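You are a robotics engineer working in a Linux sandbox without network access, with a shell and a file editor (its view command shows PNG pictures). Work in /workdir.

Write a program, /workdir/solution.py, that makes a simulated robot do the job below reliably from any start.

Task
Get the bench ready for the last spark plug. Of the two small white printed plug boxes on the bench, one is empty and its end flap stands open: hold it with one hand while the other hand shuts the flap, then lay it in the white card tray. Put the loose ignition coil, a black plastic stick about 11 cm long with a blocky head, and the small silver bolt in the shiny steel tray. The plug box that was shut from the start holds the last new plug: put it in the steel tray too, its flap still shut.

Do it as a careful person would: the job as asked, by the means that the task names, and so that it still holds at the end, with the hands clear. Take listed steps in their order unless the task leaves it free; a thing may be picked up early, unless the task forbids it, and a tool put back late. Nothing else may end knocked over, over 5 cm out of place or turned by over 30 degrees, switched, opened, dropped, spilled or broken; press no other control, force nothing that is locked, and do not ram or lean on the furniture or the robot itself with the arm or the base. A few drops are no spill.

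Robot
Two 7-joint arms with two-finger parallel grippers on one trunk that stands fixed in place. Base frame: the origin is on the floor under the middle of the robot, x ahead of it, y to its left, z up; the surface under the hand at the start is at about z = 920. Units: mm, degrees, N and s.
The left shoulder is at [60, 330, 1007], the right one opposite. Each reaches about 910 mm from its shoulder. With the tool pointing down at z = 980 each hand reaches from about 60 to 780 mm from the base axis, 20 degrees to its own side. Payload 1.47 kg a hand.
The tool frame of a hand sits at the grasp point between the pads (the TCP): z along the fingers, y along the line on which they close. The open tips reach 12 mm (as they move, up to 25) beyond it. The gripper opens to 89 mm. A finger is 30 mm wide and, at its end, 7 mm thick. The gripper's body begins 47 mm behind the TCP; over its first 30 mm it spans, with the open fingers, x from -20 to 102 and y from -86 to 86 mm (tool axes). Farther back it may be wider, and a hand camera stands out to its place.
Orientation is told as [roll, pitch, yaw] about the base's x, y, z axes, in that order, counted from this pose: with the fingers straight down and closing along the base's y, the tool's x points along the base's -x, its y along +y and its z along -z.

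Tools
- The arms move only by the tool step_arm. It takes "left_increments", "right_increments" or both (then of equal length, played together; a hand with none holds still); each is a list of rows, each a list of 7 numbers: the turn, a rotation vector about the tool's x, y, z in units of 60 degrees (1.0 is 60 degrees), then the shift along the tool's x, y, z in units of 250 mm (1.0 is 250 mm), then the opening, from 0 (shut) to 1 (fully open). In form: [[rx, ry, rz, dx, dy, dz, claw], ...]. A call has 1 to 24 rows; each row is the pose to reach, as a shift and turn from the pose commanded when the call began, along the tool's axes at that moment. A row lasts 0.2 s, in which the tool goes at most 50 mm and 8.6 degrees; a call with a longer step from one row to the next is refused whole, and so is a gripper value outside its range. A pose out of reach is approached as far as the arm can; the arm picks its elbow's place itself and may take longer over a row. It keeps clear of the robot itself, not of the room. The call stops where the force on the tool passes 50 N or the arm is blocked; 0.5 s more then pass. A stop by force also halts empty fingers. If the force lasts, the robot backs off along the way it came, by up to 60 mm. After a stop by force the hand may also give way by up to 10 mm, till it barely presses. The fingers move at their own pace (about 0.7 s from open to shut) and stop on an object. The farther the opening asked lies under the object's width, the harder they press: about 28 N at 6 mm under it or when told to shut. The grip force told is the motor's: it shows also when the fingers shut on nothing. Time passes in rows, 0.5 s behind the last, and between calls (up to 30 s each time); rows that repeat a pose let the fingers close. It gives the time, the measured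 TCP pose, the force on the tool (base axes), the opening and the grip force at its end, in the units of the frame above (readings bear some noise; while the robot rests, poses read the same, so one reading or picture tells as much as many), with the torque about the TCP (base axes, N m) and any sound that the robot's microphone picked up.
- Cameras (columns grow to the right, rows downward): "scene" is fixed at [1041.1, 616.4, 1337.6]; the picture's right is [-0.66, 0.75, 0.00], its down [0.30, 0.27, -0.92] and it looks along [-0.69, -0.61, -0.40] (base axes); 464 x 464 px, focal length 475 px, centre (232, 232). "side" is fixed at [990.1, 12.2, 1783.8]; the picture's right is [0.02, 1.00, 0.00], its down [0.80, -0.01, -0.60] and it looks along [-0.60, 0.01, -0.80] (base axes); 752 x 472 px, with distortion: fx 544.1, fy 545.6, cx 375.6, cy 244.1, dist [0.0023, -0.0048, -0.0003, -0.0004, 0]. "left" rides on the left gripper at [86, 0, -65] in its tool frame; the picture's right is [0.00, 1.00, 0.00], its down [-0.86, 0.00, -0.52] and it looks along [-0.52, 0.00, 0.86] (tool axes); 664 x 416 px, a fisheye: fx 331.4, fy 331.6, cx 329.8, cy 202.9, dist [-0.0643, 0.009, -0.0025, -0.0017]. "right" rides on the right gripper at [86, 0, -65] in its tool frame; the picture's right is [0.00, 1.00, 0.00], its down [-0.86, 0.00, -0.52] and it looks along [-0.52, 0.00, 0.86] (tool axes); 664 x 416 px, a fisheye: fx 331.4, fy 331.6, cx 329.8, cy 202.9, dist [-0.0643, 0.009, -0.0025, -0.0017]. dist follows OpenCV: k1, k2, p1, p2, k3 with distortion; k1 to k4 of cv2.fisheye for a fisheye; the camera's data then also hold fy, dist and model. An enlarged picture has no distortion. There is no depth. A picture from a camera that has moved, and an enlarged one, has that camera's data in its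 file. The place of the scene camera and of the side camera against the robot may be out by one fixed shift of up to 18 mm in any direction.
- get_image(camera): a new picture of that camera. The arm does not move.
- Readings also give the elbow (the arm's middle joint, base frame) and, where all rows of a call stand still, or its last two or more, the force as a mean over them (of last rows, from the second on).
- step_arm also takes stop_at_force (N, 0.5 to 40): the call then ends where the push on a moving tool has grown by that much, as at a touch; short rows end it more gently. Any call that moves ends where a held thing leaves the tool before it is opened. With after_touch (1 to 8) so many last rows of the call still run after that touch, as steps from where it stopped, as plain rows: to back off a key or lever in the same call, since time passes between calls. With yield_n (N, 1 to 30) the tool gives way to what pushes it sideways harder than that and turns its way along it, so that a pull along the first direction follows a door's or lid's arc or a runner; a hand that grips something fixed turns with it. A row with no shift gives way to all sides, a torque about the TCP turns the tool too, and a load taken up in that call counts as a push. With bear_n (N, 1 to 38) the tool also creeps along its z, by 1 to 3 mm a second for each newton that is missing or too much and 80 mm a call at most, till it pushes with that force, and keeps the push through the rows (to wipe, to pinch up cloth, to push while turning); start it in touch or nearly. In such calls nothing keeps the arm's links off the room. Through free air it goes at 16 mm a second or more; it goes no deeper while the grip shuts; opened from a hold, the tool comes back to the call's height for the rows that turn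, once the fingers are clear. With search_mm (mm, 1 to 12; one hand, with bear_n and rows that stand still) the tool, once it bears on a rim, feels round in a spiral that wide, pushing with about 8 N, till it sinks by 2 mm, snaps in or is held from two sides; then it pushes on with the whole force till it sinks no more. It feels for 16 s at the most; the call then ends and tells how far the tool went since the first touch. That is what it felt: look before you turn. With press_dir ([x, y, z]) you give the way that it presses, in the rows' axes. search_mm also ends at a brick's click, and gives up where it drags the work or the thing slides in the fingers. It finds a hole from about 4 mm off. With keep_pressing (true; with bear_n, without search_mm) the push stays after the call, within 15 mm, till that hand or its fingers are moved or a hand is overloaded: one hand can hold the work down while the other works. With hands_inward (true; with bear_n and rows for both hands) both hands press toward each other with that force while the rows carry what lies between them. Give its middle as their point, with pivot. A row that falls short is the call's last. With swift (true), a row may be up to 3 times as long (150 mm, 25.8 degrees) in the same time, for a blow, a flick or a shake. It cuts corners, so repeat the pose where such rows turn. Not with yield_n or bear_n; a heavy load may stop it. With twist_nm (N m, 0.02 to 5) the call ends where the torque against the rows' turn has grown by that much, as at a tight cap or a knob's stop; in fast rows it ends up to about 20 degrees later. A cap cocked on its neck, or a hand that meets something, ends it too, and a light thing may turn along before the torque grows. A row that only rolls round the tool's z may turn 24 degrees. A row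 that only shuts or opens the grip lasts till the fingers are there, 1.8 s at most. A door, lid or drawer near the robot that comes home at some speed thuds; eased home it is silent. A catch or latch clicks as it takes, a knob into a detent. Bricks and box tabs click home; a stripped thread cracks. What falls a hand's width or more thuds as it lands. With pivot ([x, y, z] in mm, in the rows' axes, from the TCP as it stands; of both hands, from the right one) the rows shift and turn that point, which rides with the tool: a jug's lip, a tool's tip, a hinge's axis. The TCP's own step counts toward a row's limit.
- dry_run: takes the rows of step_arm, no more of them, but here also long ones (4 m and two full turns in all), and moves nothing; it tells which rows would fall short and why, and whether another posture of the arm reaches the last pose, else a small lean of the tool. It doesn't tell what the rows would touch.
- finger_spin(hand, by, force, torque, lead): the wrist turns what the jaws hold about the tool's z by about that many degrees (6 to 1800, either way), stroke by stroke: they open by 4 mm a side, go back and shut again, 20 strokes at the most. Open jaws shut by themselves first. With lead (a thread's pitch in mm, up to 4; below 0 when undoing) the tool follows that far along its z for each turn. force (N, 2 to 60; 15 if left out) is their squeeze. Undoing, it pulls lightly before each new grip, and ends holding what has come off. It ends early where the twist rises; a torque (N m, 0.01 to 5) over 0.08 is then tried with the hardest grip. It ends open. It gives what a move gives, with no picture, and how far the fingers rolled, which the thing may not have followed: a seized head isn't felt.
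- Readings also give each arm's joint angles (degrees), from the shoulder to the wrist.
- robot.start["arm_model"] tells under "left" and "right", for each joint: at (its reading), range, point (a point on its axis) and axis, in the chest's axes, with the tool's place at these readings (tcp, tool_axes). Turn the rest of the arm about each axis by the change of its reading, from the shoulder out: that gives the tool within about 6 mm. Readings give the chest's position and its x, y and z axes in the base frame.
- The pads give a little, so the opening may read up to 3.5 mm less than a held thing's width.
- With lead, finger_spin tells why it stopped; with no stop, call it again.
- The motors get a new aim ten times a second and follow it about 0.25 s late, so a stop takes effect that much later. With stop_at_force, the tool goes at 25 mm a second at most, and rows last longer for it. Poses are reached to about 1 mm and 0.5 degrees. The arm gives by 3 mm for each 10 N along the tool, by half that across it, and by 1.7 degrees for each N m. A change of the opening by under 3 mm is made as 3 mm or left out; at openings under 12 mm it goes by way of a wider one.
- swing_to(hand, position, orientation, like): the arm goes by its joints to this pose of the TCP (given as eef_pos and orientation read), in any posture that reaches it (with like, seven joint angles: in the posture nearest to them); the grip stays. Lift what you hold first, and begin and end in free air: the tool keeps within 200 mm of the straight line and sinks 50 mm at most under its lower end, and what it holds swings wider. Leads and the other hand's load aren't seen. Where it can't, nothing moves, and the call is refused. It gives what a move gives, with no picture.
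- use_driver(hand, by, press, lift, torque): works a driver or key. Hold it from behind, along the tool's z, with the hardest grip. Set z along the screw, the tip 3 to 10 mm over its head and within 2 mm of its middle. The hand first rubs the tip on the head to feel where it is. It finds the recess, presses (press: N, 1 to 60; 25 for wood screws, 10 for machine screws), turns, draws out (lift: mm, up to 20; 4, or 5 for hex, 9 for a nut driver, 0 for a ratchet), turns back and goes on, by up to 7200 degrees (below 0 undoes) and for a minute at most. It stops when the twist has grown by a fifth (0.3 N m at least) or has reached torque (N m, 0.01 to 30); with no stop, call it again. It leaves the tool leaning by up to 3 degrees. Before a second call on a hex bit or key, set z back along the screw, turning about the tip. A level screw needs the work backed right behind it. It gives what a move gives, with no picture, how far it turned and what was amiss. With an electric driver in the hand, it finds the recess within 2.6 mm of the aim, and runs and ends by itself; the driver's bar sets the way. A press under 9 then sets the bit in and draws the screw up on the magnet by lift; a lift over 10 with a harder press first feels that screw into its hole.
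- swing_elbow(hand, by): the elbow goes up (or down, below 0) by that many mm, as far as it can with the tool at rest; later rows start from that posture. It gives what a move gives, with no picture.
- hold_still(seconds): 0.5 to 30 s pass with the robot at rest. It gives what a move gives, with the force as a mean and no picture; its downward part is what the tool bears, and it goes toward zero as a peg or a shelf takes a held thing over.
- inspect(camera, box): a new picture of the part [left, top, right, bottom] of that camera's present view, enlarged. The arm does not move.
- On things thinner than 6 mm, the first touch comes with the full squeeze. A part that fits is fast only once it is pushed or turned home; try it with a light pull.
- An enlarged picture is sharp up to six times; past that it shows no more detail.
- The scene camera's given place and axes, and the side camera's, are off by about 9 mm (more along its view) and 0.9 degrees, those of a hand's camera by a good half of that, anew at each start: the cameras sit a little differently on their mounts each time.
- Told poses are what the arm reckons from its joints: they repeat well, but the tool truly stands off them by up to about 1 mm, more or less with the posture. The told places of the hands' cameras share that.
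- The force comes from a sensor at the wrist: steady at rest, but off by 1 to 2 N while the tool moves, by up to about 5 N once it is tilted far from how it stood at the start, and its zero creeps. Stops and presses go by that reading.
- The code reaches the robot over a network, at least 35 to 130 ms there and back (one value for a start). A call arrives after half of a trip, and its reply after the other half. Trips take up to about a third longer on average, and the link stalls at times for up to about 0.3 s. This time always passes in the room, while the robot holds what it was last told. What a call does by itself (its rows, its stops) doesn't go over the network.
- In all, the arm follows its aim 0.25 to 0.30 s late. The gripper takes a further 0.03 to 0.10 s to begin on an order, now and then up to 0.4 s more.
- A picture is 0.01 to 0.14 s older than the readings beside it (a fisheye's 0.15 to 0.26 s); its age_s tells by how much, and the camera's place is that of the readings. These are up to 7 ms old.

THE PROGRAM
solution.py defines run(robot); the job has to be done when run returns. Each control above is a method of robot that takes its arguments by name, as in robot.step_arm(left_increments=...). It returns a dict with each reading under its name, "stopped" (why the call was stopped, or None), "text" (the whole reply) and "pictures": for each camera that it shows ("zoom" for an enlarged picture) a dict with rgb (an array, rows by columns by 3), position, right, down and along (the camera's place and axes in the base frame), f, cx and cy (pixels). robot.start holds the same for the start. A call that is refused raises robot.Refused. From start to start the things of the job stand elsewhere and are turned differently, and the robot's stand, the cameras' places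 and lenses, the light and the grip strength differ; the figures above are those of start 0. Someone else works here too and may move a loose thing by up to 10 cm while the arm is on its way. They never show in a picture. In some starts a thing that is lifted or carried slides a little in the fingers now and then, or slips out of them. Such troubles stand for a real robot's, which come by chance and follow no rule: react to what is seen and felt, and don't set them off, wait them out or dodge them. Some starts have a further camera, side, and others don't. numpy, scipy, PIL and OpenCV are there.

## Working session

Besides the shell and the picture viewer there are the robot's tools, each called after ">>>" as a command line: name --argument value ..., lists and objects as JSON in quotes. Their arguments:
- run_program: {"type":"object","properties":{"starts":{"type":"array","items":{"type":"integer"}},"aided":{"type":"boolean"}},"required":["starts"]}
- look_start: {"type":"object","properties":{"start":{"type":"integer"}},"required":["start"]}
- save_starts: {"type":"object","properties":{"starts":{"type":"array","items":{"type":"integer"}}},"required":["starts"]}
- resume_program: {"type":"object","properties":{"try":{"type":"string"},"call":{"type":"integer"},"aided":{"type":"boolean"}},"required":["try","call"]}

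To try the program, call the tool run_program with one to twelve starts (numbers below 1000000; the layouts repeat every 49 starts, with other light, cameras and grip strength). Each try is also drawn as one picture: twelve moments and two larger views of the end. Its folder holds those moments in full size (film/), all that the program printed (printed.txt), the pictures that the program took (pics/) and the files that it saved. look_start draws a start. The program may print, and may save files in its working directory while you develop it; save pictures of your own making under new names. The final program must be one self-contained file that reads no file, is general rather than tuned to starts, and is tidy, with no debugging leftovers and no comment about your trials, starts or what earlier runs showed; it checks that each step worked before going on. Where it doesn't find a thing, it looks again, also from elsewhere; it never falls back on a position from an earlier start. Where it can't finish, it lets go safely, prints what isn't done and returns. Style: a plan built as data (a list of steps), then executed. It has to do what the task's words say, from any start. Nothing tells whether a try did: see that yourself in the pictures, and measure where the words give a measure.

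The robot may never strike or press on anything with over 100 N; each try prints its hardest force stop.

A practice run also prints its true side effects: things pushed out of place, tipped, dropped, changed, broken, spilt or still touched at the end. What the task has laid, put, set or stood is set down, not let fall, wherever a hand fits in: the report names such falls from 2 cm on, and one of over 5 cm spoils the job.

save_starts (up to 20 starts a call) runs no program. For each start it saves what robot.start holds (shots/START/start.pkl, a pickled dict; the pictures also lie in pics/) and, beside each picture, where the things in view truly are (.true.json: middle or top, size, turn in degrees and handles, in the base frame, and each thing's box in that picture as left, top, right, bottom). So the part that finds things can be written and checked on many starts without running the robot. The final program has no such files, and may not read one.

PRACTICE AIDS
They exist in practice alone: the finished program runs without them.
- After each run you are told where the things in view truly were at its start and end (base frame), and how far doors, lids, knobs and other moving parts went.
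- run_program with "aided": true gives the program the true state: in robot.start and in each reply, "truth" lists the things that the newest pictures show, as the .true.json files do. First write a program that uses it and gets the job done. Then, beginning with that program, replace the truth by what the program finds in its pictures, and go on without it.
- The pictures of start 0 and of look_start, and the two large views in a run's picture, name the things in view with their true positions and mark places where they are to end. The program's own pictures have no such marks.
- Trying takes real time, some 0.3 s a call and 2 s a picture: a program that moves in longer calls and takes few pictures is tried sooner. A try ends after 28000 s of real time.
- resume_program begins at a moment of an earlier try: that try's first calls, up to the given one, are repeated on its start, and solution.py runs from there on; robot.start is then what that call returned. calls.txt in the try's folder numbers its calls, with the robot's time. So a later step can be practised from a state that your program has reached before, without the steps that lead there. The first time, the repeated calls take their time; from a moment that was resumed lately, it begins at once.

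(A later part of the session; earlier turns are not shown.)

```bash
cd /workdir; cat src/20_shapes.py src/30_find.py
```

```text
# ---------------------------------------------------------------- what the things look like

EDGE_TONE = np.float32([0.15, 0.3])


def ramp(values, start, end):
    return np.clip((values - start) / (end - start), 0, 1)


def plain(tone):
    """White, grey or black, as opposed to wood and to strong colours."""
    return ramp(tone[..., 0], 0.07, 0.2) * ramp(tone[..., 0], 1.2, 0.9)


def paper(tone):
    return ramp(tone[..., 0], 0.07, 0.2) * ramp(tone[..., 1], -0.35, 0.15)


def black(tone):
    return plain(tone + np.float32([0.07, 0])) * ramp(tone[..., 1], -0.1, -0.5)


def clutter(tone):
    """Anything but bare wood."""
    return np.maximum.reduce([ramp(tone[..., 0], 0.13, 0.27), ramp(tone[..., 0], -0.14, -0.28),
                              ramp(tone[..., 1], -0.9, -1.3)])


def edge(start, end, faces, radius=0.0, spacing=4.0):
    """Samples of an edge: place, direction, the normals of its two faces, and a radius if it is round."""
    start, end = np.array(start, float), np.array(end, float)
    count = max(int(np.linalg.norm(end - start) / spacing), 1)
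    return [np.r_[start + (end - start) * (k + 0.5) / count, unit(end - start), *faces, radius] for k in range(count)]


def cuboid_edges(xs, ys, zs, spacing=4.0):
    spans, samples = (xs, ys, zs), []
    for along, first, second in product(range(3), (0, 1), (0, 1)):
        a, b = (along + 1) % 3, (along + 2) % 3
        ends = np.zeros((2, 3))
        ends[:, along], ends[:, a], ends[:, b] = spans[along], spans[a][first], spans[b][second]
        samples += edge(*ends, (np.eye(3)[a] * (2 * first - 1), np.eye(3)[b] * (2 * second - 1)), 0, spacing)
    return samples


def rod_edges(start, end, radius, spacing=4.0):
    return [sample for side in (Y, -Y) for sample in edge(start * X, end * X, (side, 0 * side), radius, spacing)]


def rim_edges(outline, z):
    samples = []
    for start, end in zip(outline, np.roll(outline, -1, 0)):
        along = np.r_[end - start, 0]
        samples += edge(np.r_[start, z], np.r_[end, z], (Z, unit(np.cross(along, Z))), spacing=6.0)
    return samples


def rounded(half_length, half_width, radius):
    """The outline of a rectangle with round corners, anticlockwise."""
    angles = np.radians([quarter + step for quarter in range(0, 360, 90) for step in (0.1, 30, 60, 89.9)])
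    ways = np.c_[np.cos(angles), np.sin(angles)]
    return np.sign(ways) * (half_length - radius, half_width - radius) + radius * ways


def mirrored_outline(upper):
    """The outline of a thing that is alike on both sides, from the points of one side, tip first."""
    upper = np.array(upper, float)
    return np.r_[upper, upper[::-1] * (1, -1)]


@dataclass(eq=False)
class Shape:
    """What a thing looks like as it lies.

    Its frame is `rest` above what it lies on and `top` under its highest part; the outline shows best at `level`.
    `marks` are pairs of points of which the first is bluer. A sighting counts from the merit `least` on, and
    `wary` weighs the signs that the outline is only part of something larger.
    """
    rest: float
    top: float
    level: float
    outline: np.ndarray
    colour: callable
    edges: list
    least: float
    wary: float
    marks: tuple = ()
    two_ended: bool = True

    def __post_init__(self):
        self.edges = np.array(self.edges)
        self.reach = np.linalg.norm(self.outline, axis=1).max()
        self.margin = min(9.0, 0.4 * self.reach)
        spots = block((-1, 1), (-1, 1), (0, 0), 0.035) * (self.reach + self.margin) + Z * self.level
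        depth = self.depth(spots)
        self.inner = spots[depth > 0.2 * self.margin]
        ring = spots[(depth < -0.3 * self.margin) & (depth > -self.margin)]
        beyond = block((0.3 * self.margin, min(0.7 * self.reach, 24)), (-1, 1), (0, 0), 1) * (1, 0.5 * self.margin, 1)
        self.around = [ring[ring[:, 1] > 0], ring[ring[:, 1] < 0],
                       (self.outline[:, 0].max(), 0, self.level) + beyond,
                       (self.outline[:, 0].min(), 0, self.level) - beyond]
        rim = np.concatenate([np.linspace(a, b, int(np.linalg.norm(b - a) / 6) + 1, endpoint=False)
                              for a, b in zip(self.outline, np.roll(self.outline, -1, 0))])
        self.body = np.concatenate([np.c_[rim, np.full(len(rim), z)] for z in (-self.rest, self.top)])

    def depth(self, points):
        """How far inside the outline points lie, seen from above; negative outside."""
        start, run = self.outline, np.roll(self.outline, -1, 0) - self.outline
        offset = np.asarray(points)[..., None, :2] - start
        along = np.clip((offset * run).sum(-1) / (run * run).sum(-1), 0, 1)
        distance = np.linalg.norm(offset - along[..., None] * run, axis=-1).min(-1)
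        crossing = (offset[..., 1] < 0) != (offset[..., 1] < run[:, 1])
        side = (offset[..., 0] * run[:, 1] - offset[..., 1] * run[:, 0]) * run[:, 1] < 0
        return np.where((crossing & side).sum(-1) % 2, distance, -distance)


BOX_WIDTH = 25
HINGE = np.array([51.0, 0.0, 12.5])
FLAP_LENGTH = 25.0
FLAP_OPEN = 130.0


def on_flap(angle, along, across=0.0):
    """A point of the flap in the box's frame; the flap hangs from the hinge at 0 and is level at 90."""
    return HINGE + along * np.array([np.sin(np.radians(angle)), 0, -np.cos(np.radians(angle))]) + across * Y


def flap_edges(angle):
    corners = [on_flap(angle, along, across) for along, across in
               ((2, -12.5), (FLAP_LENGTH, -12.5), (FLAP_LENGTH, 12.5), (2, 12.5))]
    return [sample for a, b in zip(corners, corners[1:]) for sample in edge(a, b, (Z, 0 * Z), spacing=2.5)]


def flap_face(angle):
    return np.array([on_flap(angle, along, across) for along, across in product((10, 14, 18, 22), (-9, -3, 3, 9))])


def box_shape(flap=None):
    """A plug box with a green band at its far end and a blue digit by its flap, which is shut or at an angle."""
    band = block((-48.5, -42), (-9, 9), (12.5, 12.5), 6.5)
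    digit = block((44.5, 44.5), (-8, 9), (12.5, 12.5), 3.5)
    marks = np.r_[band, digit], np.r_[block((-38, -37.5), (-9, 9), (12.5, 12.5), 6.5), digit - 8 * X]
    edges = cuboid_edges((-50, 50.5), (-12.5, 12.5), (-12.5, 12.5)) + edge((-40, -12, 12.5), (-40, 12, 12.5), (Z, Z))
    end = 50.5 if flap is None else on_flap(flap, FLAP_LENGTH)[0]
    shape = Shape(12.5, 12.5, 12.5, mirrored_outline([(end, 12.5), (-50, 12.5)]), paper,
                  edges + ([] if flap is None else flap_edges(flap)), 0.44, 0.4, marks)
    if flap is not None:
        shape.body = np.r_[shape.body, [on_flap(flap, FLAP_LENGTH, y) for y in (-12.5, 12.5)]]
    return shape


def coil_shape(side):
    """The coil, whose mounting tab sticks out to one side (1 or -1) of its head."""
    plain_side = [(54, 10.5), (-17, 10.5), (-17, 15), (-43, 15), (-43, 5), (-54, 5)]
    tab_side = plain_side[:3] + [(-31, 15), (-31, 33), (-38, 33), (-38, 15)] + plain_side[3:]
    outline = np.r_[np.array(tab_side) * (1, side), np.array(plain_side[::-1]) * (1, -side)]
    edges = (cuboid_edges((-43, -17), (-15, 15), (-12, 12)) + rod_edges(-12, 52, 10.7, 3.0)
             + cuboid_edges((-53, -46), (-5, 5), (-4, 4)) + edge((55, -7, 0), (55, 7, 0), (X, 0 * X), spacing=2.0))
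    tab = block((-36, -33), (22 * side, 30 * side), (2, 2), 3)
    return Shape(12.0, 13.0, 2.0, outline, black, edges, 0.58, 0.6, (tab, tab * (1, -1, 1)))


SHUT_BOX, OPEN_BOX = box_shape(), box_shape(FLAP_OPEN)
COILS = coil_shape(1), coil_shape(-1)
BOLT = Shape(4.5, 7.0, 0.0, mirrored_outline([(13.5, 3), (-7, 3), (-7, 5.5), (-14.5, 4.5)]), plain,
             rod_edges(-6, 13, 3.0, 2.0) + rod_edges(-14, -10, 4.5, 1.3) + rod_edges(-9, -7.5, 5.9, 0.7)
             + edge((13.8, -2, 0), (13.8, 2, 0), (X, 0 * X), spacing=1.0)
             + edge((-14.7, -3, 0), (-14.7, 3, 0), (-X, 0 * X), spacing=1.5), 0.42, 1.2)
CARD_TRAY = Shape(0.0, 30.0, 30.0, rounded(70, 45, 1), plain, cuboid_edges((-70, 70), (-45, 45), (0, 30), 7.0),
                  0.38, 0.3, two_ended=False)
STEEL_TRAY = Shape(0.0, 25.0, 24.5, rounded(75, 55, 16), plain, rim_edges(rounded(75, 55, 16), 24.5),
                   0.48, 0.2, two_ended=False)


# ---------------------------------------------------------------- finding things

@dataclass
class Sighting:
    """A shape fitted to pictures, and how well each kind of evidence bears it out (0 to 1)."""
    shape: Shape
    pose: np.ndarray
    edges: float
    seen: float
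    marks: float
    inner: float
    around: float

    @property
    def merit(self):
        return self.edges + 0.25 * self.marks - 0.5 * (1 - self.inner) - self.shape.wary * self.around

    @property
    def sure(self):
        return self.merit >= self.shape.least and self.seen > 0.3


def best_views(views, point, count=4):
    """The views that show the most detail at a point."""
    near = np.r_[[point], point + 25 * X[None], point - 25 * X[None], point + 25 * Y[None], point - 25 * Y[None]]
    merit = [view.detail(point) * view.shows(near).mean() ** 2 for view in views]
    return [views[k] for k in np.argsort(merit)[::-1][:count] if merit[k] > 0.15 * max(merit)]


def edge_pairs(edges, eye, spread):
    """Points just to either side of the edges that can be seen from a place, with a weight for each pair."""
    place, along, first, second, radius = np.split(edges, [3, 6, 9, 12], axis=1)
    ray = unit(eye - place)
    across = unit(np.cross(along, ray))
    across *= np.where(((first + second) * across).sum(1, keepdims=True) < 0, -1, 1)
    facing = ((first * ray).sum(1) > 0.05).astype(int) + ((second * ray).sum(1) > 0.05)
    weight = np.where(second.any(1), np.choose(facing, (0, 1, 0.6)), 1)
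    middle, shown = place + radius * across, weight > 0
    return (middle - spread * across)[shown], (middle + spread * across)[shown], weight[shown]


def tones_at(view, poses, points):
    """The tones at points of a thing for each of its possible poses, and whether the view shows them."""
    pixels = view.pixels(points @ poses[:, :3, :3].transpose(0, 2, 1) + poses[:, None, :3, 3])
    return sample(view.tone, pixels), sample(view.clear, pixels) > 0.99


def edge_evidence(edges, views, poses, spread):
    """For each pose, how clearly the edges show; and the share of them that is in view."""
    total, shown, possible = np.zeros(len(poses)), np.zeros(len(poses)), 1e-9
    middle = poses[len(poses) // 2]
    for view in views:
        grain = np.linalg.norm(view.eye - middle[:3, 3]) / view.focal[0]
        inner, outer, weight = edge_pairs(edges, placed(inverse(middle), view.eye), max(spread, 1.3 * grain))
        (a, shows_a), (b, shows_b) = tones_at(view, poses, inner), tones_at(view, poses, outer)
        contrast = (((a - b) / EDGE_TONE) ** 2).sum(-1) ** 0.75
        weight = weight / grain
        total += (shows_a * shows_b * contrast / (1 + contrast)) @ weight
        shown += (shows_a * shows_b) @ weight
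        possible += weight.sum()
    return total / np.maximum(shown, 0.35 * possible), shown / possible


def mark_evidence(shape, views, poses):
    """For each pose, how clearly the shape's print shows where it should."""
    if not shape.marks or not views:
        return np.zeros(len(poses))
    values = []
    for view in views:
        (ink, shows_ink), (blank, shows_blank) = (tones_at(view, poses, points) for points in shape.marks)
        values.append((np.tanh((ink[..., 0] - blank[..., 0]) / 0.35) * shows_ink * shows_blank).mean(1))
    return np.mean(values, 0)


def colour_evidence(colour, views, pose, points):
    """The share of a thing's points that show a colour."""
    total, weight = 0.0, 1e-9
    for view in views:
        tone, shows = tones_at(view, pose[None], points)
        total += (colour(tone) * shows).sum() * view.detail(pose[:3, 3])
        weight += max(shows.sum(), 0.3 * len(points)) * view.detail(pose[:3, 3])
    return total / weight


def surround_evidence(shape, views, pose):
    """How much there is but wood beyond a shape's outline, at its ends or along its sides; the unseen counts a bit."""
    beside = [view.without(placed(pose, shape.body), 1.0) for view in views]
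    shares = [colour_evidence(clutter, beside, pose, points)
              + 0.3 * (1 - np.any([view.shows(placed(pose, points)) for view in views], 0).mean())
              for points in shape.around]
    return np.sqrt(np.mean(np.square(shares)))


def variations(pose, freedoms, spans, counts):
    """Poses on a grid around one; freedoms 0 to 2 are shifts along its axes, 3 to 5 turns about them."""
    steps = np.zeros((int(np.prod(counts)), 6))
    steps[:, freedoms] = list(product(*(np.linspace(-s, s, n) if n > 1 else [0] for s, n in zip(spans, counts))))
    moves = np.tile(np.eye(4), (len(steps), 1, 1))
    moves[:, :3, :3], moves[:, :3, 3] = Rotation.from_rotvec(steps[:, 3:], degrees=True).as_matrix(), steps[:, :3]
    return pose @ moves


LEVEL_FREEDOMS, HELD_FREEDOMS = [0, 1, 5], [0, 2, 4]


def fit(shape, views, pose, spans=(8, 6, 8), freedoms=LEVEL_FREEDOMS, on_wood=True):
    """Moves a shape from a rough pose to where it fits the views best."""
    spans = np.array(spans, float)
    counts = 2 * np.clip(np.ceil(spans / (2, 2, 3)), 2, 7).astype(int) + 1
    for _ in range(4):
        poses = variations(pose, freedoms, spans, counts)
        steps = 2 * spans / (counts - 1)
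        merit = edge_evidence(shape.edges, views, poses, steps[:2].max())[0]
        merit += 0.25 * mark_evidence(shape, views, poses) - 0.001 * np.linalg.norm(poses - pose, axis=(1, 2))
        pose = poses[np.argmax(merit)]
        spans, counts = steps * 0.9, np.array([5, 5, 5])
    edges, seen = edge_evidence(shape.edges, views, pose[None], 1.2)
    return Sighting(shape, pose, edges[0], seen[0], mark_evidence(shape, views, pose[None])[0],
                    colour_evidence(shape.colour, views, pose, shape.inner),
                    surround_evidence(shape, views, pose) if on_wood else 0.0)


def overview(views, sheet, z, colour):
    """All views merged on a level plane: a colour's share, and edges as vectors of twice their direction."""
    total = np.zeros((sheet.rows, sheet.columns, 3), np.float32)
    weights = np.full((sheet.rows, sheet.columns, 1), 1e-4, np.float32)
    for view in views:
        tone, valid = view.flat(sheet, z, blurred(view.tone, 0.8))
        dy, dx = np.gradient(tone / EDGE_TONE * (2.5 / sheet.cell), axis=(0, 1))
        xx, yy, xy = (dx * dx).sum(-1), (dy * dy).sum(-1), (dx * dy).sum(-1)
        weight = (valid * view.detail(sheet.points(z)) ** 2)[..., None].astype(np.float32)
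        total += weight * np.dstack([colour(tone), (xx - yy) / (1 + xx + yy), 2 * xy / (1 + xx + yy)])
        weights += weight
    return total / weights


def template(shape, yaw, cell):
    """What a shape that is turned by yaw looks like in an overview."""
    size = 2 * int((shape.reach + shape.margin) / cell + 2) + 1
    outline = shape.outline @ turn(Z, yaw)[:2, :2].T / cell + size // 2
    corners = np.round(16 * outline).astype(np.int32)
    body = cv2.fillPoly(np.zeros((size, size), np.uint8), [corners], 1, shift=4)
    ring = (cv2.distanceTransform(1 - body, cv2.DIST_L2, 3) * cell < shape.margin) & (body == 0)
    lines = np.zeros((size, size, 3), np.float32)
    for start, end in zip(corners, np.roll(corners, -1, 0)):
        double = 2 * np.radians(heading(end - start))
        cv2.line(lines, start.tolist(), end.tolist(), (1.0, -np.cos(double), -np.sin(double)), 1, shift=4)
    lines /= lines[..., 0].sum()
    lines[..., 0] = 0.7 * (body / body.sum() - ring / ring.sum())
    return lines


def likely_poses(shape, views, sheet, floor, count):
    """The rough poses at which an overview looks most like the shape."""
    layers = cv2.split(overview(views, sheet, floor + shape.rest + shape.level, shape.colour))
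    yaws = np.arange(0, 360 if shape.two_ended else 180, 7.5 if shape.reach > 30 else 15)
    best, best_yaw = np.full(layers[0].shape, -1, np.float32), np.zeros(layers[0].shape)
    for yaw in yaws:
        kernels = cv2.split(template(shape, yaw, sheet.cell))
        score = sum(cv2.filter2D(a, -1, b, borderType=cv2.BORDER_CONSTANT) for a, b in zip(layers, kernels))
        best_yaw[score > best] = yaw
        best = np.maximum(best, score)
    poses = []
    for _ in range(count):
        _, score, _, (column, row) = cv2.minMaxLoc(best)
        if score < 0.3:
            break
        poses.append(lying(*sheet.point(column, row, floor + shape.rest), best_yaw[row, column]))
        outline = sheet.cells(placed(poses[-1], np.c_[shape.outline, 0 * shape.outline[:, 0]])).astype(np.int32)
        cv2.fillPoly(best, [outline], -1)
        cv2.polylines(best, [outline], True, -1, int(8 / sheet.cell))
    return poses


def search(shapes, views, sheet, count, allowed=lambda pose: True):
    """Sightings on a sheet of a thing that has one of these shapes, the best first."""
    sightings = []
    for rough in [pose for pose in likely_poses(shapes[0], views, sheet, BENCH, 2 * count) if allowed(pose)][:count]:
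        near = best_views(views, rough[:3, 3])
        turns = (0, 180) if shapes[0].two_ended else (0,)
        spans = (22, 4, 6) if shapes[0] in (SHUT_BOX, OPEN_BOX) else (8, 6, 8)
        fits = [fit(shape, near, rough @ lying(0, 0, 0, yaw), spans) for shape, yaw in product(shapes, turns) if near]
        sightings += sorted(fits, key=lambda sighting: -sighting.merit)[:1]
    return sorted(sightings, key=lambda sighting: -sighting.merit)


def flap_evidence(views, pose, angles):
    """How clearly a box's flap shows at the likeliest of these angles."""
    views = [view.without(placed(pose, SHUT_BOX.body), 0.5) for view in views]
    return max(np.sqrt(edge_evidence(np.array(flap_edges(angle)), views, pose[None], 1.5)[0][0]
                       * colour_evidence(plain, views, pose, flap_face(angle))) for angle in angles)


def bench_outline(views):
    """The outline of the wooden top, in cells of the work area."""
    wood = overview(views, WORK_AREA, BENCH, lambda tone: 1 - clutter(tone))[..., 0] > 0.5
    wood = cv2.morphologyEx(wood.astype(np.uint8), cv2.MORPH_OPEN, np.ones((11, 11), np.uint8))
    patches = cv2.findContours(wood, cv2.RETR_EXTERNAL, cv2.CHAIN_APPROX_SIMPLE)[0]
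    if not patches:
        raise Trouble("the bench's top is not to be seen")
    return cv2.convexHull(max(patches, key=cv2.contourArea))


@dataclass
class Room:
    """How far each cell of a sheet lies from the nearest thing in the way; negative within it."""
    sheet: Sheet
    distances: np.ndarray

    @classmethod
    def seen(cls, views, sheet):
        layers = overview(views, sheet, BENCH + 14, clutter)
        taken = ((layers[..., 0] > 0.5) | (np.linalg.norm(layers[..., 1:], axis=-1) > 0.3)).astype(np.uint8)
        taken = cv2.morphologyEx(taken, cv2.MORPH_CLOSE, np.ones((int(12 / sheet.cell) | 1,) * 2, np.uint8))
        taken = cv2.morphologyEx(taken, cv2.MORPH_OPEN, np.ones((3, 3), np.uint8))
        outside, inside = (np.minimum(cv2.distanceTransform(m, cv2.DIST_L2, 5), 99) for m in (1 - taken, taken))
        return cls(sheet, (outside - inside) * sheet.cell)

    def at(self, points):
        return sample(self.distances.astype(np.float32), self.sheet.cells(points))
```

```bash
cd /workdir; cat src/40_arm.py src/50_plan.py
```

```text
# ---------------------------------------------------------------- the arms

FULL_GAP = 89.0
CARRY_HEIGHT = BENCH + 45
LOOKOUT_HEIGHT = BENCH + 150
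WRIST_BEHIND, WRIST_ASIDE, STRETCH = 247.0, 76.0, 641.0


class Link:
    """The robot's controls, and the newest of each reading."""

    def __init__(self, robot):
        self.robot, self.readings = robot, robot.start

    def call(self, control, **arguments):
        try:
            reply = getattr(self.robot, control)(**arguments)
        except self.robot.Refused as refusal:
            raise Trouble(f"the robot refused {control} ({refusal})") from None
        self.readings = {**self.readings, **reply}
        return reply


class Arm:
    """One arm: its geometry, its moves, its camera and what it holds."""

    def __init__(self, link, name):
        self.link, self.name, self.side = link, name, 1 if name == "left" else -1
        model = link.readings["arm_model"][name]
        chest = frame(link.readings["chest position"], np.array(link.readings["chest axes"]).T)
        self.zero = np.array(model["at"])
        self.limits = np.array(model["range"])
        self.points = placed(chest, model["point"])
        self.axes = unit(np.array(model["axis"]) @ chest[:3, :3].T)
        self.tool = chest @ frame(model["tcp"], Rotation.from_matrix(np.transpose(model["tool_axes"])).as_matrix())
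        self.shoulder = self.points[0]
        self.mount_error = np.eye(4)
        self.asked = FULL_GAP
        self.load = self.held = None

    def read(self, name):
        return self.link.readings[f"{self.name}_{name}"]

    @property
    def pose(self):
        axes = Rotation.from_euler("xyz", self.read("orientation"), degrees=True).as_matrix() @ facing(180)
        return frame(self.read("eef_pos"), axes)

    def outward(self, point):
        return unit((point - self.shoulder) * (1, 1, 0))

    def overreach(self, pose):
        """By how much the wrist would be too far from the shoulder."""
        outward, along = self.outward(pose[:3, 3]), pose[:3, 2]
        wrist = pose[:3, 3] - WRIST_BEHIND * along - WRIST_ASIDE * unit(outward - along * (outward @ along))
        return np.linalg.norm(wrist - self.shoulder) - STRETCH

    def forward(self, joints):
        """The tool's pose at these joint angles, and a point and the axis of each joint."""
        moved, points, axes = np.eye(4), [], []
        for point, axis, angle in zip(self.points, self.axes, joints - self.zero):
            points.append(placed(moved, point))
            axes.append(moved[:3, :3] @ axis)
            spin = turn(axis, angle)
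            moved = moved @ frame(point - spin @ point, spin)
        return moved @ self.tool, np.array(points), np.array(axes)

    def posture(self, pose):
        """Joint angles well within their ranges that reach a pose with the elbow up, or None."""
        if self.overreach(pose) > 0:
            return None
        joints = np.array([heading(self.outward(pose[:3, 3])) * self.axes[0, 2], 10, 0, 80, 0, 80, 0])
        now, _, axes = self.forward(joints)
        joints[6] = axes[6, 2] * (heading(pose[:3, 0]) - heading(now[:3, 0]))
        untwist = np.array([0, 0, 0.03, 0, 0.015, 0, 0]) ** 2
        for _ in range(40):
            now, points, axes = self.forward(joints)
            error = np.r_[pose[:3, 3] - now[:3, 3], 5 * rotvec(pose[:3, :3] @ now[:3, :3].T)]
            slopes = np.r_[np.radians(np.cross(axes, now[:3, 3] - points)).T, 5 * axes.T]
            damping = np.diag(untwist + 1e-3 + 5e-5 * min(error @ error, 1e4))
            step = np.linalg.solve(slopes.T @ slopes + damping, slopes.T @ error - untwist * joints)
            joints = joints + step * min(1, 20 / np.abs(step).max())
            if np.linalg.norm(error) < 0.3:
                break
        joints[6] = (joints[6] + 180) % 360 - 180
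        within = (joints > self.limits[:, 0] + 12) & (joints < self.limits[:, 1] - 12)
        return joints if np.linalg.norm(error) < 1 and within.all() and abs(joints[2]) < 40 else None

    def strain(self, pose):
        """A cost that grows near the ends of the arm's reach and of the wrist's turn."""
        joints = self.posture(pose)
        if joints is None:
            return np.inf
        return 6 * ramp(abs(joints[6]), 110, 165) + 2 * ramp(self.overreach(pose), -15, 0) + 0.005 * abs(joints[6])

    def lookout(self, point, axes, height=LOOKOUT_HEIGHT):
        """A pose that points at a place from a height, as near to these axes as the arm can take."""
        tangent = np.cross(self.outward(point), Z)
        for yaw, tilt in product((0, 15, -15, 45, -45, 180), range(0, 50, 5)):
            turned = turn(tangent, tilt) @ turn(Z, yaw) @ axes
            pose = frame(point + turned[:, 2] * (height - point[2]) / turned[2, 2], turned)
            if turned[2, 2] < -0.5 and self.posture(pose) is not None:
                return pose
        raise Trouble(f"the {self.name} hand cannot look at {point.round()}")

    def hover(self, pose, gap, load=np.empty((0, 3))):
        """The pose, drawn back along the fingers till the hand and a load's points are at carrying height."""
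        lowest = placed(pose, np.r_[hand_points(gap), load])[:, 2].min()
        return shifted(pose, pose[:3, 2] * (CARRY_HEIGHT - lowest) / pose[2, 2])

    def load_points(self):
        return placed(self.held, self.load.shape.body) if self.load else np.empty((0, 3))

    def play(self, path, gaps=None, feel=None):
        """Moves through poses; with feel, only till the push on the tool grows by that much. Tells if it touched."""
        gaps = np.broadcast_to(self.asked if gaps is None else gaps, len(path))
        guard = {"stop_at_force": feel} if feel else {}
        for first in range(0, len(path), 20):
            base = inverse(self.pose)
            rows = [np.r_[rotvec((base @ pose)[:3, :3]) / 60, (base @ pose)[:3, 3] / 250, gap / FULL_GAP].tolist()
                    for pose, gap in zip(path[first:first + 20], gaps[first:])]
            stopped = self.link.call("step_arm", **{f"{self.name}_increments": rows}, **guard)["stopped"]
            self.asked = rows[-1][6] * FULL_GAP
            self.check_load()
            if stopped and not feel:
                raise Trouble(f"the {self.name} arm stopped ({stopped})")
            if stopped:
                return True
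        return False

    def glide(self, pose, gap=None, stride=40.0):
        self.play(line(self.pose, pose, stride), gap)
        if difference(self.pose, pose) > 12:
            raise Trouble(f"the {self.name} hand fell short of {pose[:3, 3].round()}")

    def set_gap(self, gap):
        self.play([self.pose], gap)

    def carry(self, goal):
        """Goes to a pose no lower than the carrying height, turning the way round that the wrist allows."""
        start, joints = self.pose, self.posture(goal)
        if joints is None:
            raise Trouble(f"the {self.name} hand cannot reach {goal[:3, 3].round()}")
        yaws = [heading(self.forward(on_way)[0][:3, 0]) for on_way in np.linspace(self.read("joint angles"), joints, 9)]
        yaw = np.diff(np.unwrap(yaws, period=360)).sum()
        unturned = frame(goal[:3, 3], turn(Z, -yaw) @ goal[:3, :3])
        count = int(max(np.linalg.norm(goal[:3, 3] - start[:3, 3]) / 30, (abs(yaw) + angle_between(start, unturned)) / 7))
        outline, path = np.r_[hand_points(round(self.asked)), self.load_points()], [start]
        for share in np.arange(1, count + 1) / (count + 1):
            pose = between(start, unturned, share)
            pose[:3, :3] = turn(Z, share * yaw) @ pose[:3, :3]
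            pose[2, 3] += max(CARRY_HEIGHT - placed(pose, outline)[:, 2].min(), 0)
            pose[:3, 3] -= 1.1 * max(self.overreach(pose), 0) * self.outward(pose[:3, 3])
            path += line(path[-1], pose, 45)
        self.play(path[1:] + line(path[-1], goal, 45))
        if difference(self.pose, goal) > 12:
            raise Trouble(f"the {self.name} hand fell short of {goal[:3, 3].round()}")

    def rise(self):
        """Draws the hand back along its fingers, and up to where it can swing freely."""
        pose = self.pose
        if pose[2, 3] < LOOKOUT_HEIGHT - 15:
            hover = max(self.hover(pose, round(self.asked), self.load_points()), pose, key=lambda p: p[2, 3])
            below = hover[:3, 3] + hover[:3, 2] * (BENCH + 12 - hover[2, 3]) / hover[2, 2]
            self.play(line(pose, hover, 20) + line(hover, self.lookout(below, hover[:3, :3])))

    def swing(self, goal):
        """Takes the empty hand through free air to a pose, and the arm into its best posture there."""
        if difference(self.pose, goal) < 3:
            return
        self.rise()
        joints = self.posture(goal)
        if joints is None:
            raise Trouble(f"the {self.name} hand cannot reach {goal[:3, 3].round()}")
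        angles = Rotation.from_matrix(goal[:3, :3] @ facing(180)).as_euler("xyz", degrees=True)
        try:
            self.link.call("swing_to", hand=self.name, position=goal[:3, 3].tolist(), orientation=angles.tolist(),
                           like=joints.tolist())
        except Trouble:
            self.carry(goal)
        if difference(self.pose, goal) > 12:
            raise Trouble(f"the {self.name} hand fell short of {goal[:3, 3].round()}")

    def park(self):
        self.swing(frame((330, 500 * self.side, BENCH + 300), facing(30 * self.side)))

    def view(self):
        """The newest picture of this hand's camera."""
        return View(self.link.readings["pictures"][self.name], self.pose, self.read("finger_gap"), self.mount_error)

    def look(self):
        self.link.call("hold_still", seconds=0.5)
        self.link.call("get_image", camera=self.name)
        self.check_load()
        return self.view()

    def check_load(self):
        """Notices when the fingers have shut on nothing."""
        if self.load and self.read("finger_gap") < self.asked + 1.5:
            lost = self.let_go()
            raise Trouble(f"the {lost.name} is not between the fingers")

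    def let_go(self):
        """Notes that the load now lies under where it was held."""
        thing, pose = self.load, self.pose @ self.held
        thing.pose = lying(*pose[:2, 3], BENCH + thing.shape.rest, heading(pose[:3, 0]))
        self.load = self.held = None
        return thing


# ---------------------------------------------------------------- choosing grasps and places

TIP_CLEARANCE = 2.0
RELEASE_PLAY = 6.0
TALLEST = BENCH + 33
TRAY_WALL = 1.5
DETOUR = 25.0


@dataclass(eq=False)
class Thing:
    """Something of the job, and what is known of it.

    It is `width` wide at its `holds` (places along it, the best first) and is gripped with the opening `squeeze`.
    In a tray, the point `anchor` on its axis is best put at `berth`, or at a mirror image of that.
    """
    name: str
    shapes: tuple
    width: float = 0.0
    squeeze: float = 0.0
    holds: tuple = ()
    anchor: float = 0.0
    berth: tuple = (0.0, 0.0)
    shape: Shape = None
    pose: np.ndarray = None
    contents: list = field(default_factory=list)

    def move_to(self, pose):
        """Takes a new pose, and its contents along."""
        for thing in self.contents:
            thing.pose = pose @ inverse(self.pose) @ thing.pose
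        self.pose = pose


@dataclass(eq=False)
class Grasp:
    """A way to take a thing. Lean stays in the hold; roll and skew only serve to get at the thing."""
    thing: Thing
    along: float
    flip: float
    lean: float
    roll: float
    skew: float
    play: float
    arm: Arm = None

    @property
    def opening(self):
        skew = np.radians(abs(self.skew))
        return round((self.thing.width + 30 * np.sin(skew)) / np.cos(skew) + self.play)

    def pose(self, gap):
        """The tool's pose at an opening: pointing at the hold, with the finger tips just clear of the ground."""
        axes = self.thing.pose[:3, :3] @ turn(Z, self.skew) @ turn(X, self.roll) @ facing(self.flip, self.lean)
        lowest = (hand_points(gap)[hand_points(gap)[:, 2] > 0] @ axes[2]).min()
        back = (TIP_CLEARANCE - self.thing.shape.rest - lowest) / axes[2, 2]
        return frame(placed(self.thing.pose, self.along * X) + back * axes[:, 2], axes)

    def held(self):
        """The thing's pose in the tool frame, once the fingers have squared it up."""
        hold = placed(inverse(self.pose(self.thing.width)), placed(self.thing.pose, self.along * X))
        return frame(hold, facing(self.flip, self.lean).T) @ frame(-self.along * X)

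    def hover(self):
        return self.arm.hover(self.pose(self.opening), self.opening)

    def awkwardness(self):
        return (1.5 * self.thing.holds.index(self.along) + 0.15 * abs(self.lean) + 0.3 * abs(self.roll)
                + 0.012 * self.roll ** 2 + 0.25 * abs(self.skew) + 0.6 * (16 - self.play))

    def crowding(self, room):
        """A cost for how near the hand comes to other things, to the bench and to wider parts of this thing."""
        thing = self.thing
        hand = placed(self.pose(self.opening), hand_points(self.opening))
        shut = placed(inverse(self.held()), hand_points(thing.width))
        if hand[:, 2].min() < BENCH or thing.shape.depth(shut[shut[:, 2] < thing.shape.top]).max() > 1.5:
            return np.inf
        body = placed(self.pose(thing.width) @ self.held(), thing.shape.body) if self.skew else hand[:0]
        return 3.0 * max(6 - room.at(np.r_[hand[hand[:, 2] < TALLEST], body]).min(), 0)


def best_grasp(arms, thing, room, onward):
    """The grasp that costs least, together with what `onward` asks for going on from its hold."""
    options = [Grasp(thing, *choice) for choice in product(
        thing.holds, (0, 180), (0, 10, 20, 30, -10), (0, 8, -8, 16, -16, 24, -24), (0, 20, -20, 40, -40), (16, 9))]
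    best, least, onward_costs = None, np.inf, {}
    for grasp in sorted(options, key=Grasp.awkwardness):
        if grasp.awkwardness() >= least:
            break
        crowding = None
        for arm in arms:
            grasp.arm = arm
            hover, hold = grasp.hover(), (arm, grasp.along, grasp.flip, grasp.lean)
            if arm.overreach(hover) > 0 or grasp.awkwardness() + onward_costs.get(hold, 0) >= least:
                continue
            if hold not in onward_costs:
                onward_costs[hold] = min(onward(arm, grasp.held()), DETOUR + 0.05 * abs(grasp.along))
            crowding = grasp.crowding(room) if crowding is None else crowding
            way = difference(arm.pose, hover)
            cost = grasp.awkwardness() + onward_costs[hold] + crowding + min(0.1 * way, 2) + 0.003 * way
            if cost < least and (cost := cost + arm.strain(hover)) < least:
                best, least = copy(grasp), cost
    if best is None:
        raise Trouble(f"no hand can take the {thing.name} where it lies")
    return best


class Site:
    """The places at which a thing could be laid on a floor, each with a cost, and the room around them."""

    def __init__(self, thing, floor, room, spots, yaws, dislike, wanted):
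        self.thing, self.floor, self.room, self.wanted = thing, floor, room, wanted
        self.choices = []
        for yaw in yaws:
            turned = lying(0, 0, thing.shape.rest, yaw)
            costs = dislike(spots, yaw) + self.crowding(spots, placed(turned, thing.shape.body[::2]))
            kept = np.argsort(costs)[:150]
            self.choices.append((turned, spots[kept], costs[kept]))

    @classmethod
    def in_tray(cls, thing, tray):
        """Things go to their berths, mirrored so as to match the first thing that was put in."""
        sheet = Sheet.around((0, 0), tray.shape.reach + 40, 1.5)
        points = sheet.points(0.0)
        gaps = [-other.shape.depth(placed(inverse(other.pose) @ tray.pose, points)) for other in tray.contents]
        room = Room(sheet, np.min([tray.shape.depth(points) - TRAY_WALL] + gaps, 0))
        mirrors = list(product((1, -1), (1, -1)))
        for first in tray.contents[:1]:
            mirrors = [np.sign(placed(inverse(tray.pose) @ first.pose, first.anchor * X)[:2] * first.berth)]

        def dislike(spots, yaw):
            anchors = (spots + thing.anchor * turn(Z, yaw)[:, 0])[:, None, :2]
            return 0.25 * np.linalg.norm(anchors - np.multiply(mirrors, thing.berth), axis=-1).min(1)

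        spots = points[::2, ::2].reshape(-1, 3)
        return cls(thing, shifted(tray.pose, TRAY_WALL * Z), room, spots[tray.shape.depth(spots) > 10],
                   range(0, 360, 90), dislike, 5.0)

    @classmethod
    def on_bench(cls, thing, room, giver, taker):
        """Free places that both arms reach with ease, near the giver's hand and with the thing's end to the taker."""
        spots = block((300, 650), (-500, 500), (0, 0), 12)
        for arm in (giver, taker):
            spots = spots[np.abs(np.linalg.norm((spots - arm.shoulder)[:, :2], axis=1) - 450) < 170]

        def dislike(spots, yaw):
            return (0.01 * np.linalg.norm((spots - giver.pose[:3, 3])[:, :2], axis=1)
                    + 2 * (1 + taker.outward(spots) @ turn(Z, yaw)[:, 0]))

        return cls(thing, frame(BENCH * Z), room, spots, range(0, 360, 30), dislike, 22.0)

    def crowding(self, spots, points):
        shortfall = np.maximum(self.wanted - self.room.at(spots[:, None] + points).min(1), 0)
        return (5 * shortfall + 4 * shortfall ** 2) / self.wanted ** 1.5 * 2

    def best(self, arm, held):
        """The cost and the tool's pose of the best place for an arm that holds the thing this way."""
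        gap, options = self.thing.width, []
        for turned, spots, costs in self.choices:
            hand = placed(turned @ inverse(held), hand_points(gap))
            costs = costs + self.crowding(spots, hand[hand[:, 2] < max(TALLEST - BENCH, hand[:, 2].min() + 5)])
            options.append((costs.min(), self.floor @ shifted(turned, spots[costs.argmin()]) @ inverse(held)))
        best, least = None, np.inf
        for cost, pose in sorted(options, key=lambda option: option[0]):
            hover = arm.hover(pose, gap, placed(held, self.thing.shape.body))
            cost += min(0.03 * angle_between(arm.pose, hover), 1.5) if arm.load else 0
            if cost < least and (cost := cost + 2 * arm.strain(hover)) < least:
                best, least = pose, cost
        return least, best


def flap_work_pose(arm, held):
    """Where an arm holds a box for the other hand to shut its flap: midway, with the flap end raised a little."""
    pose = lying(470, 35 * arm.side, 0, -90 * arm.side) @ frame(axes=turn(Y, -15)) @ inverse(held)
    lowest = placed(pose, np.r_[hand_points(BOX_WIDTH), placed(held, SHUT_BOX.body)])[:, 2].min()
    return shifted(pose, (CARRY_HEIGHT - lowest) * Z)


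def frees_flap(held):
    """Whether a hold keeps the hand and its camera well away from a box's flap end."""
    hand = placed(inverse(held), hand_points(BOX_WIDTH))
    return held[0, 0] < 0 and (hand[:, 0] - 0.3 * hand[:, 2]).max() < 24
```

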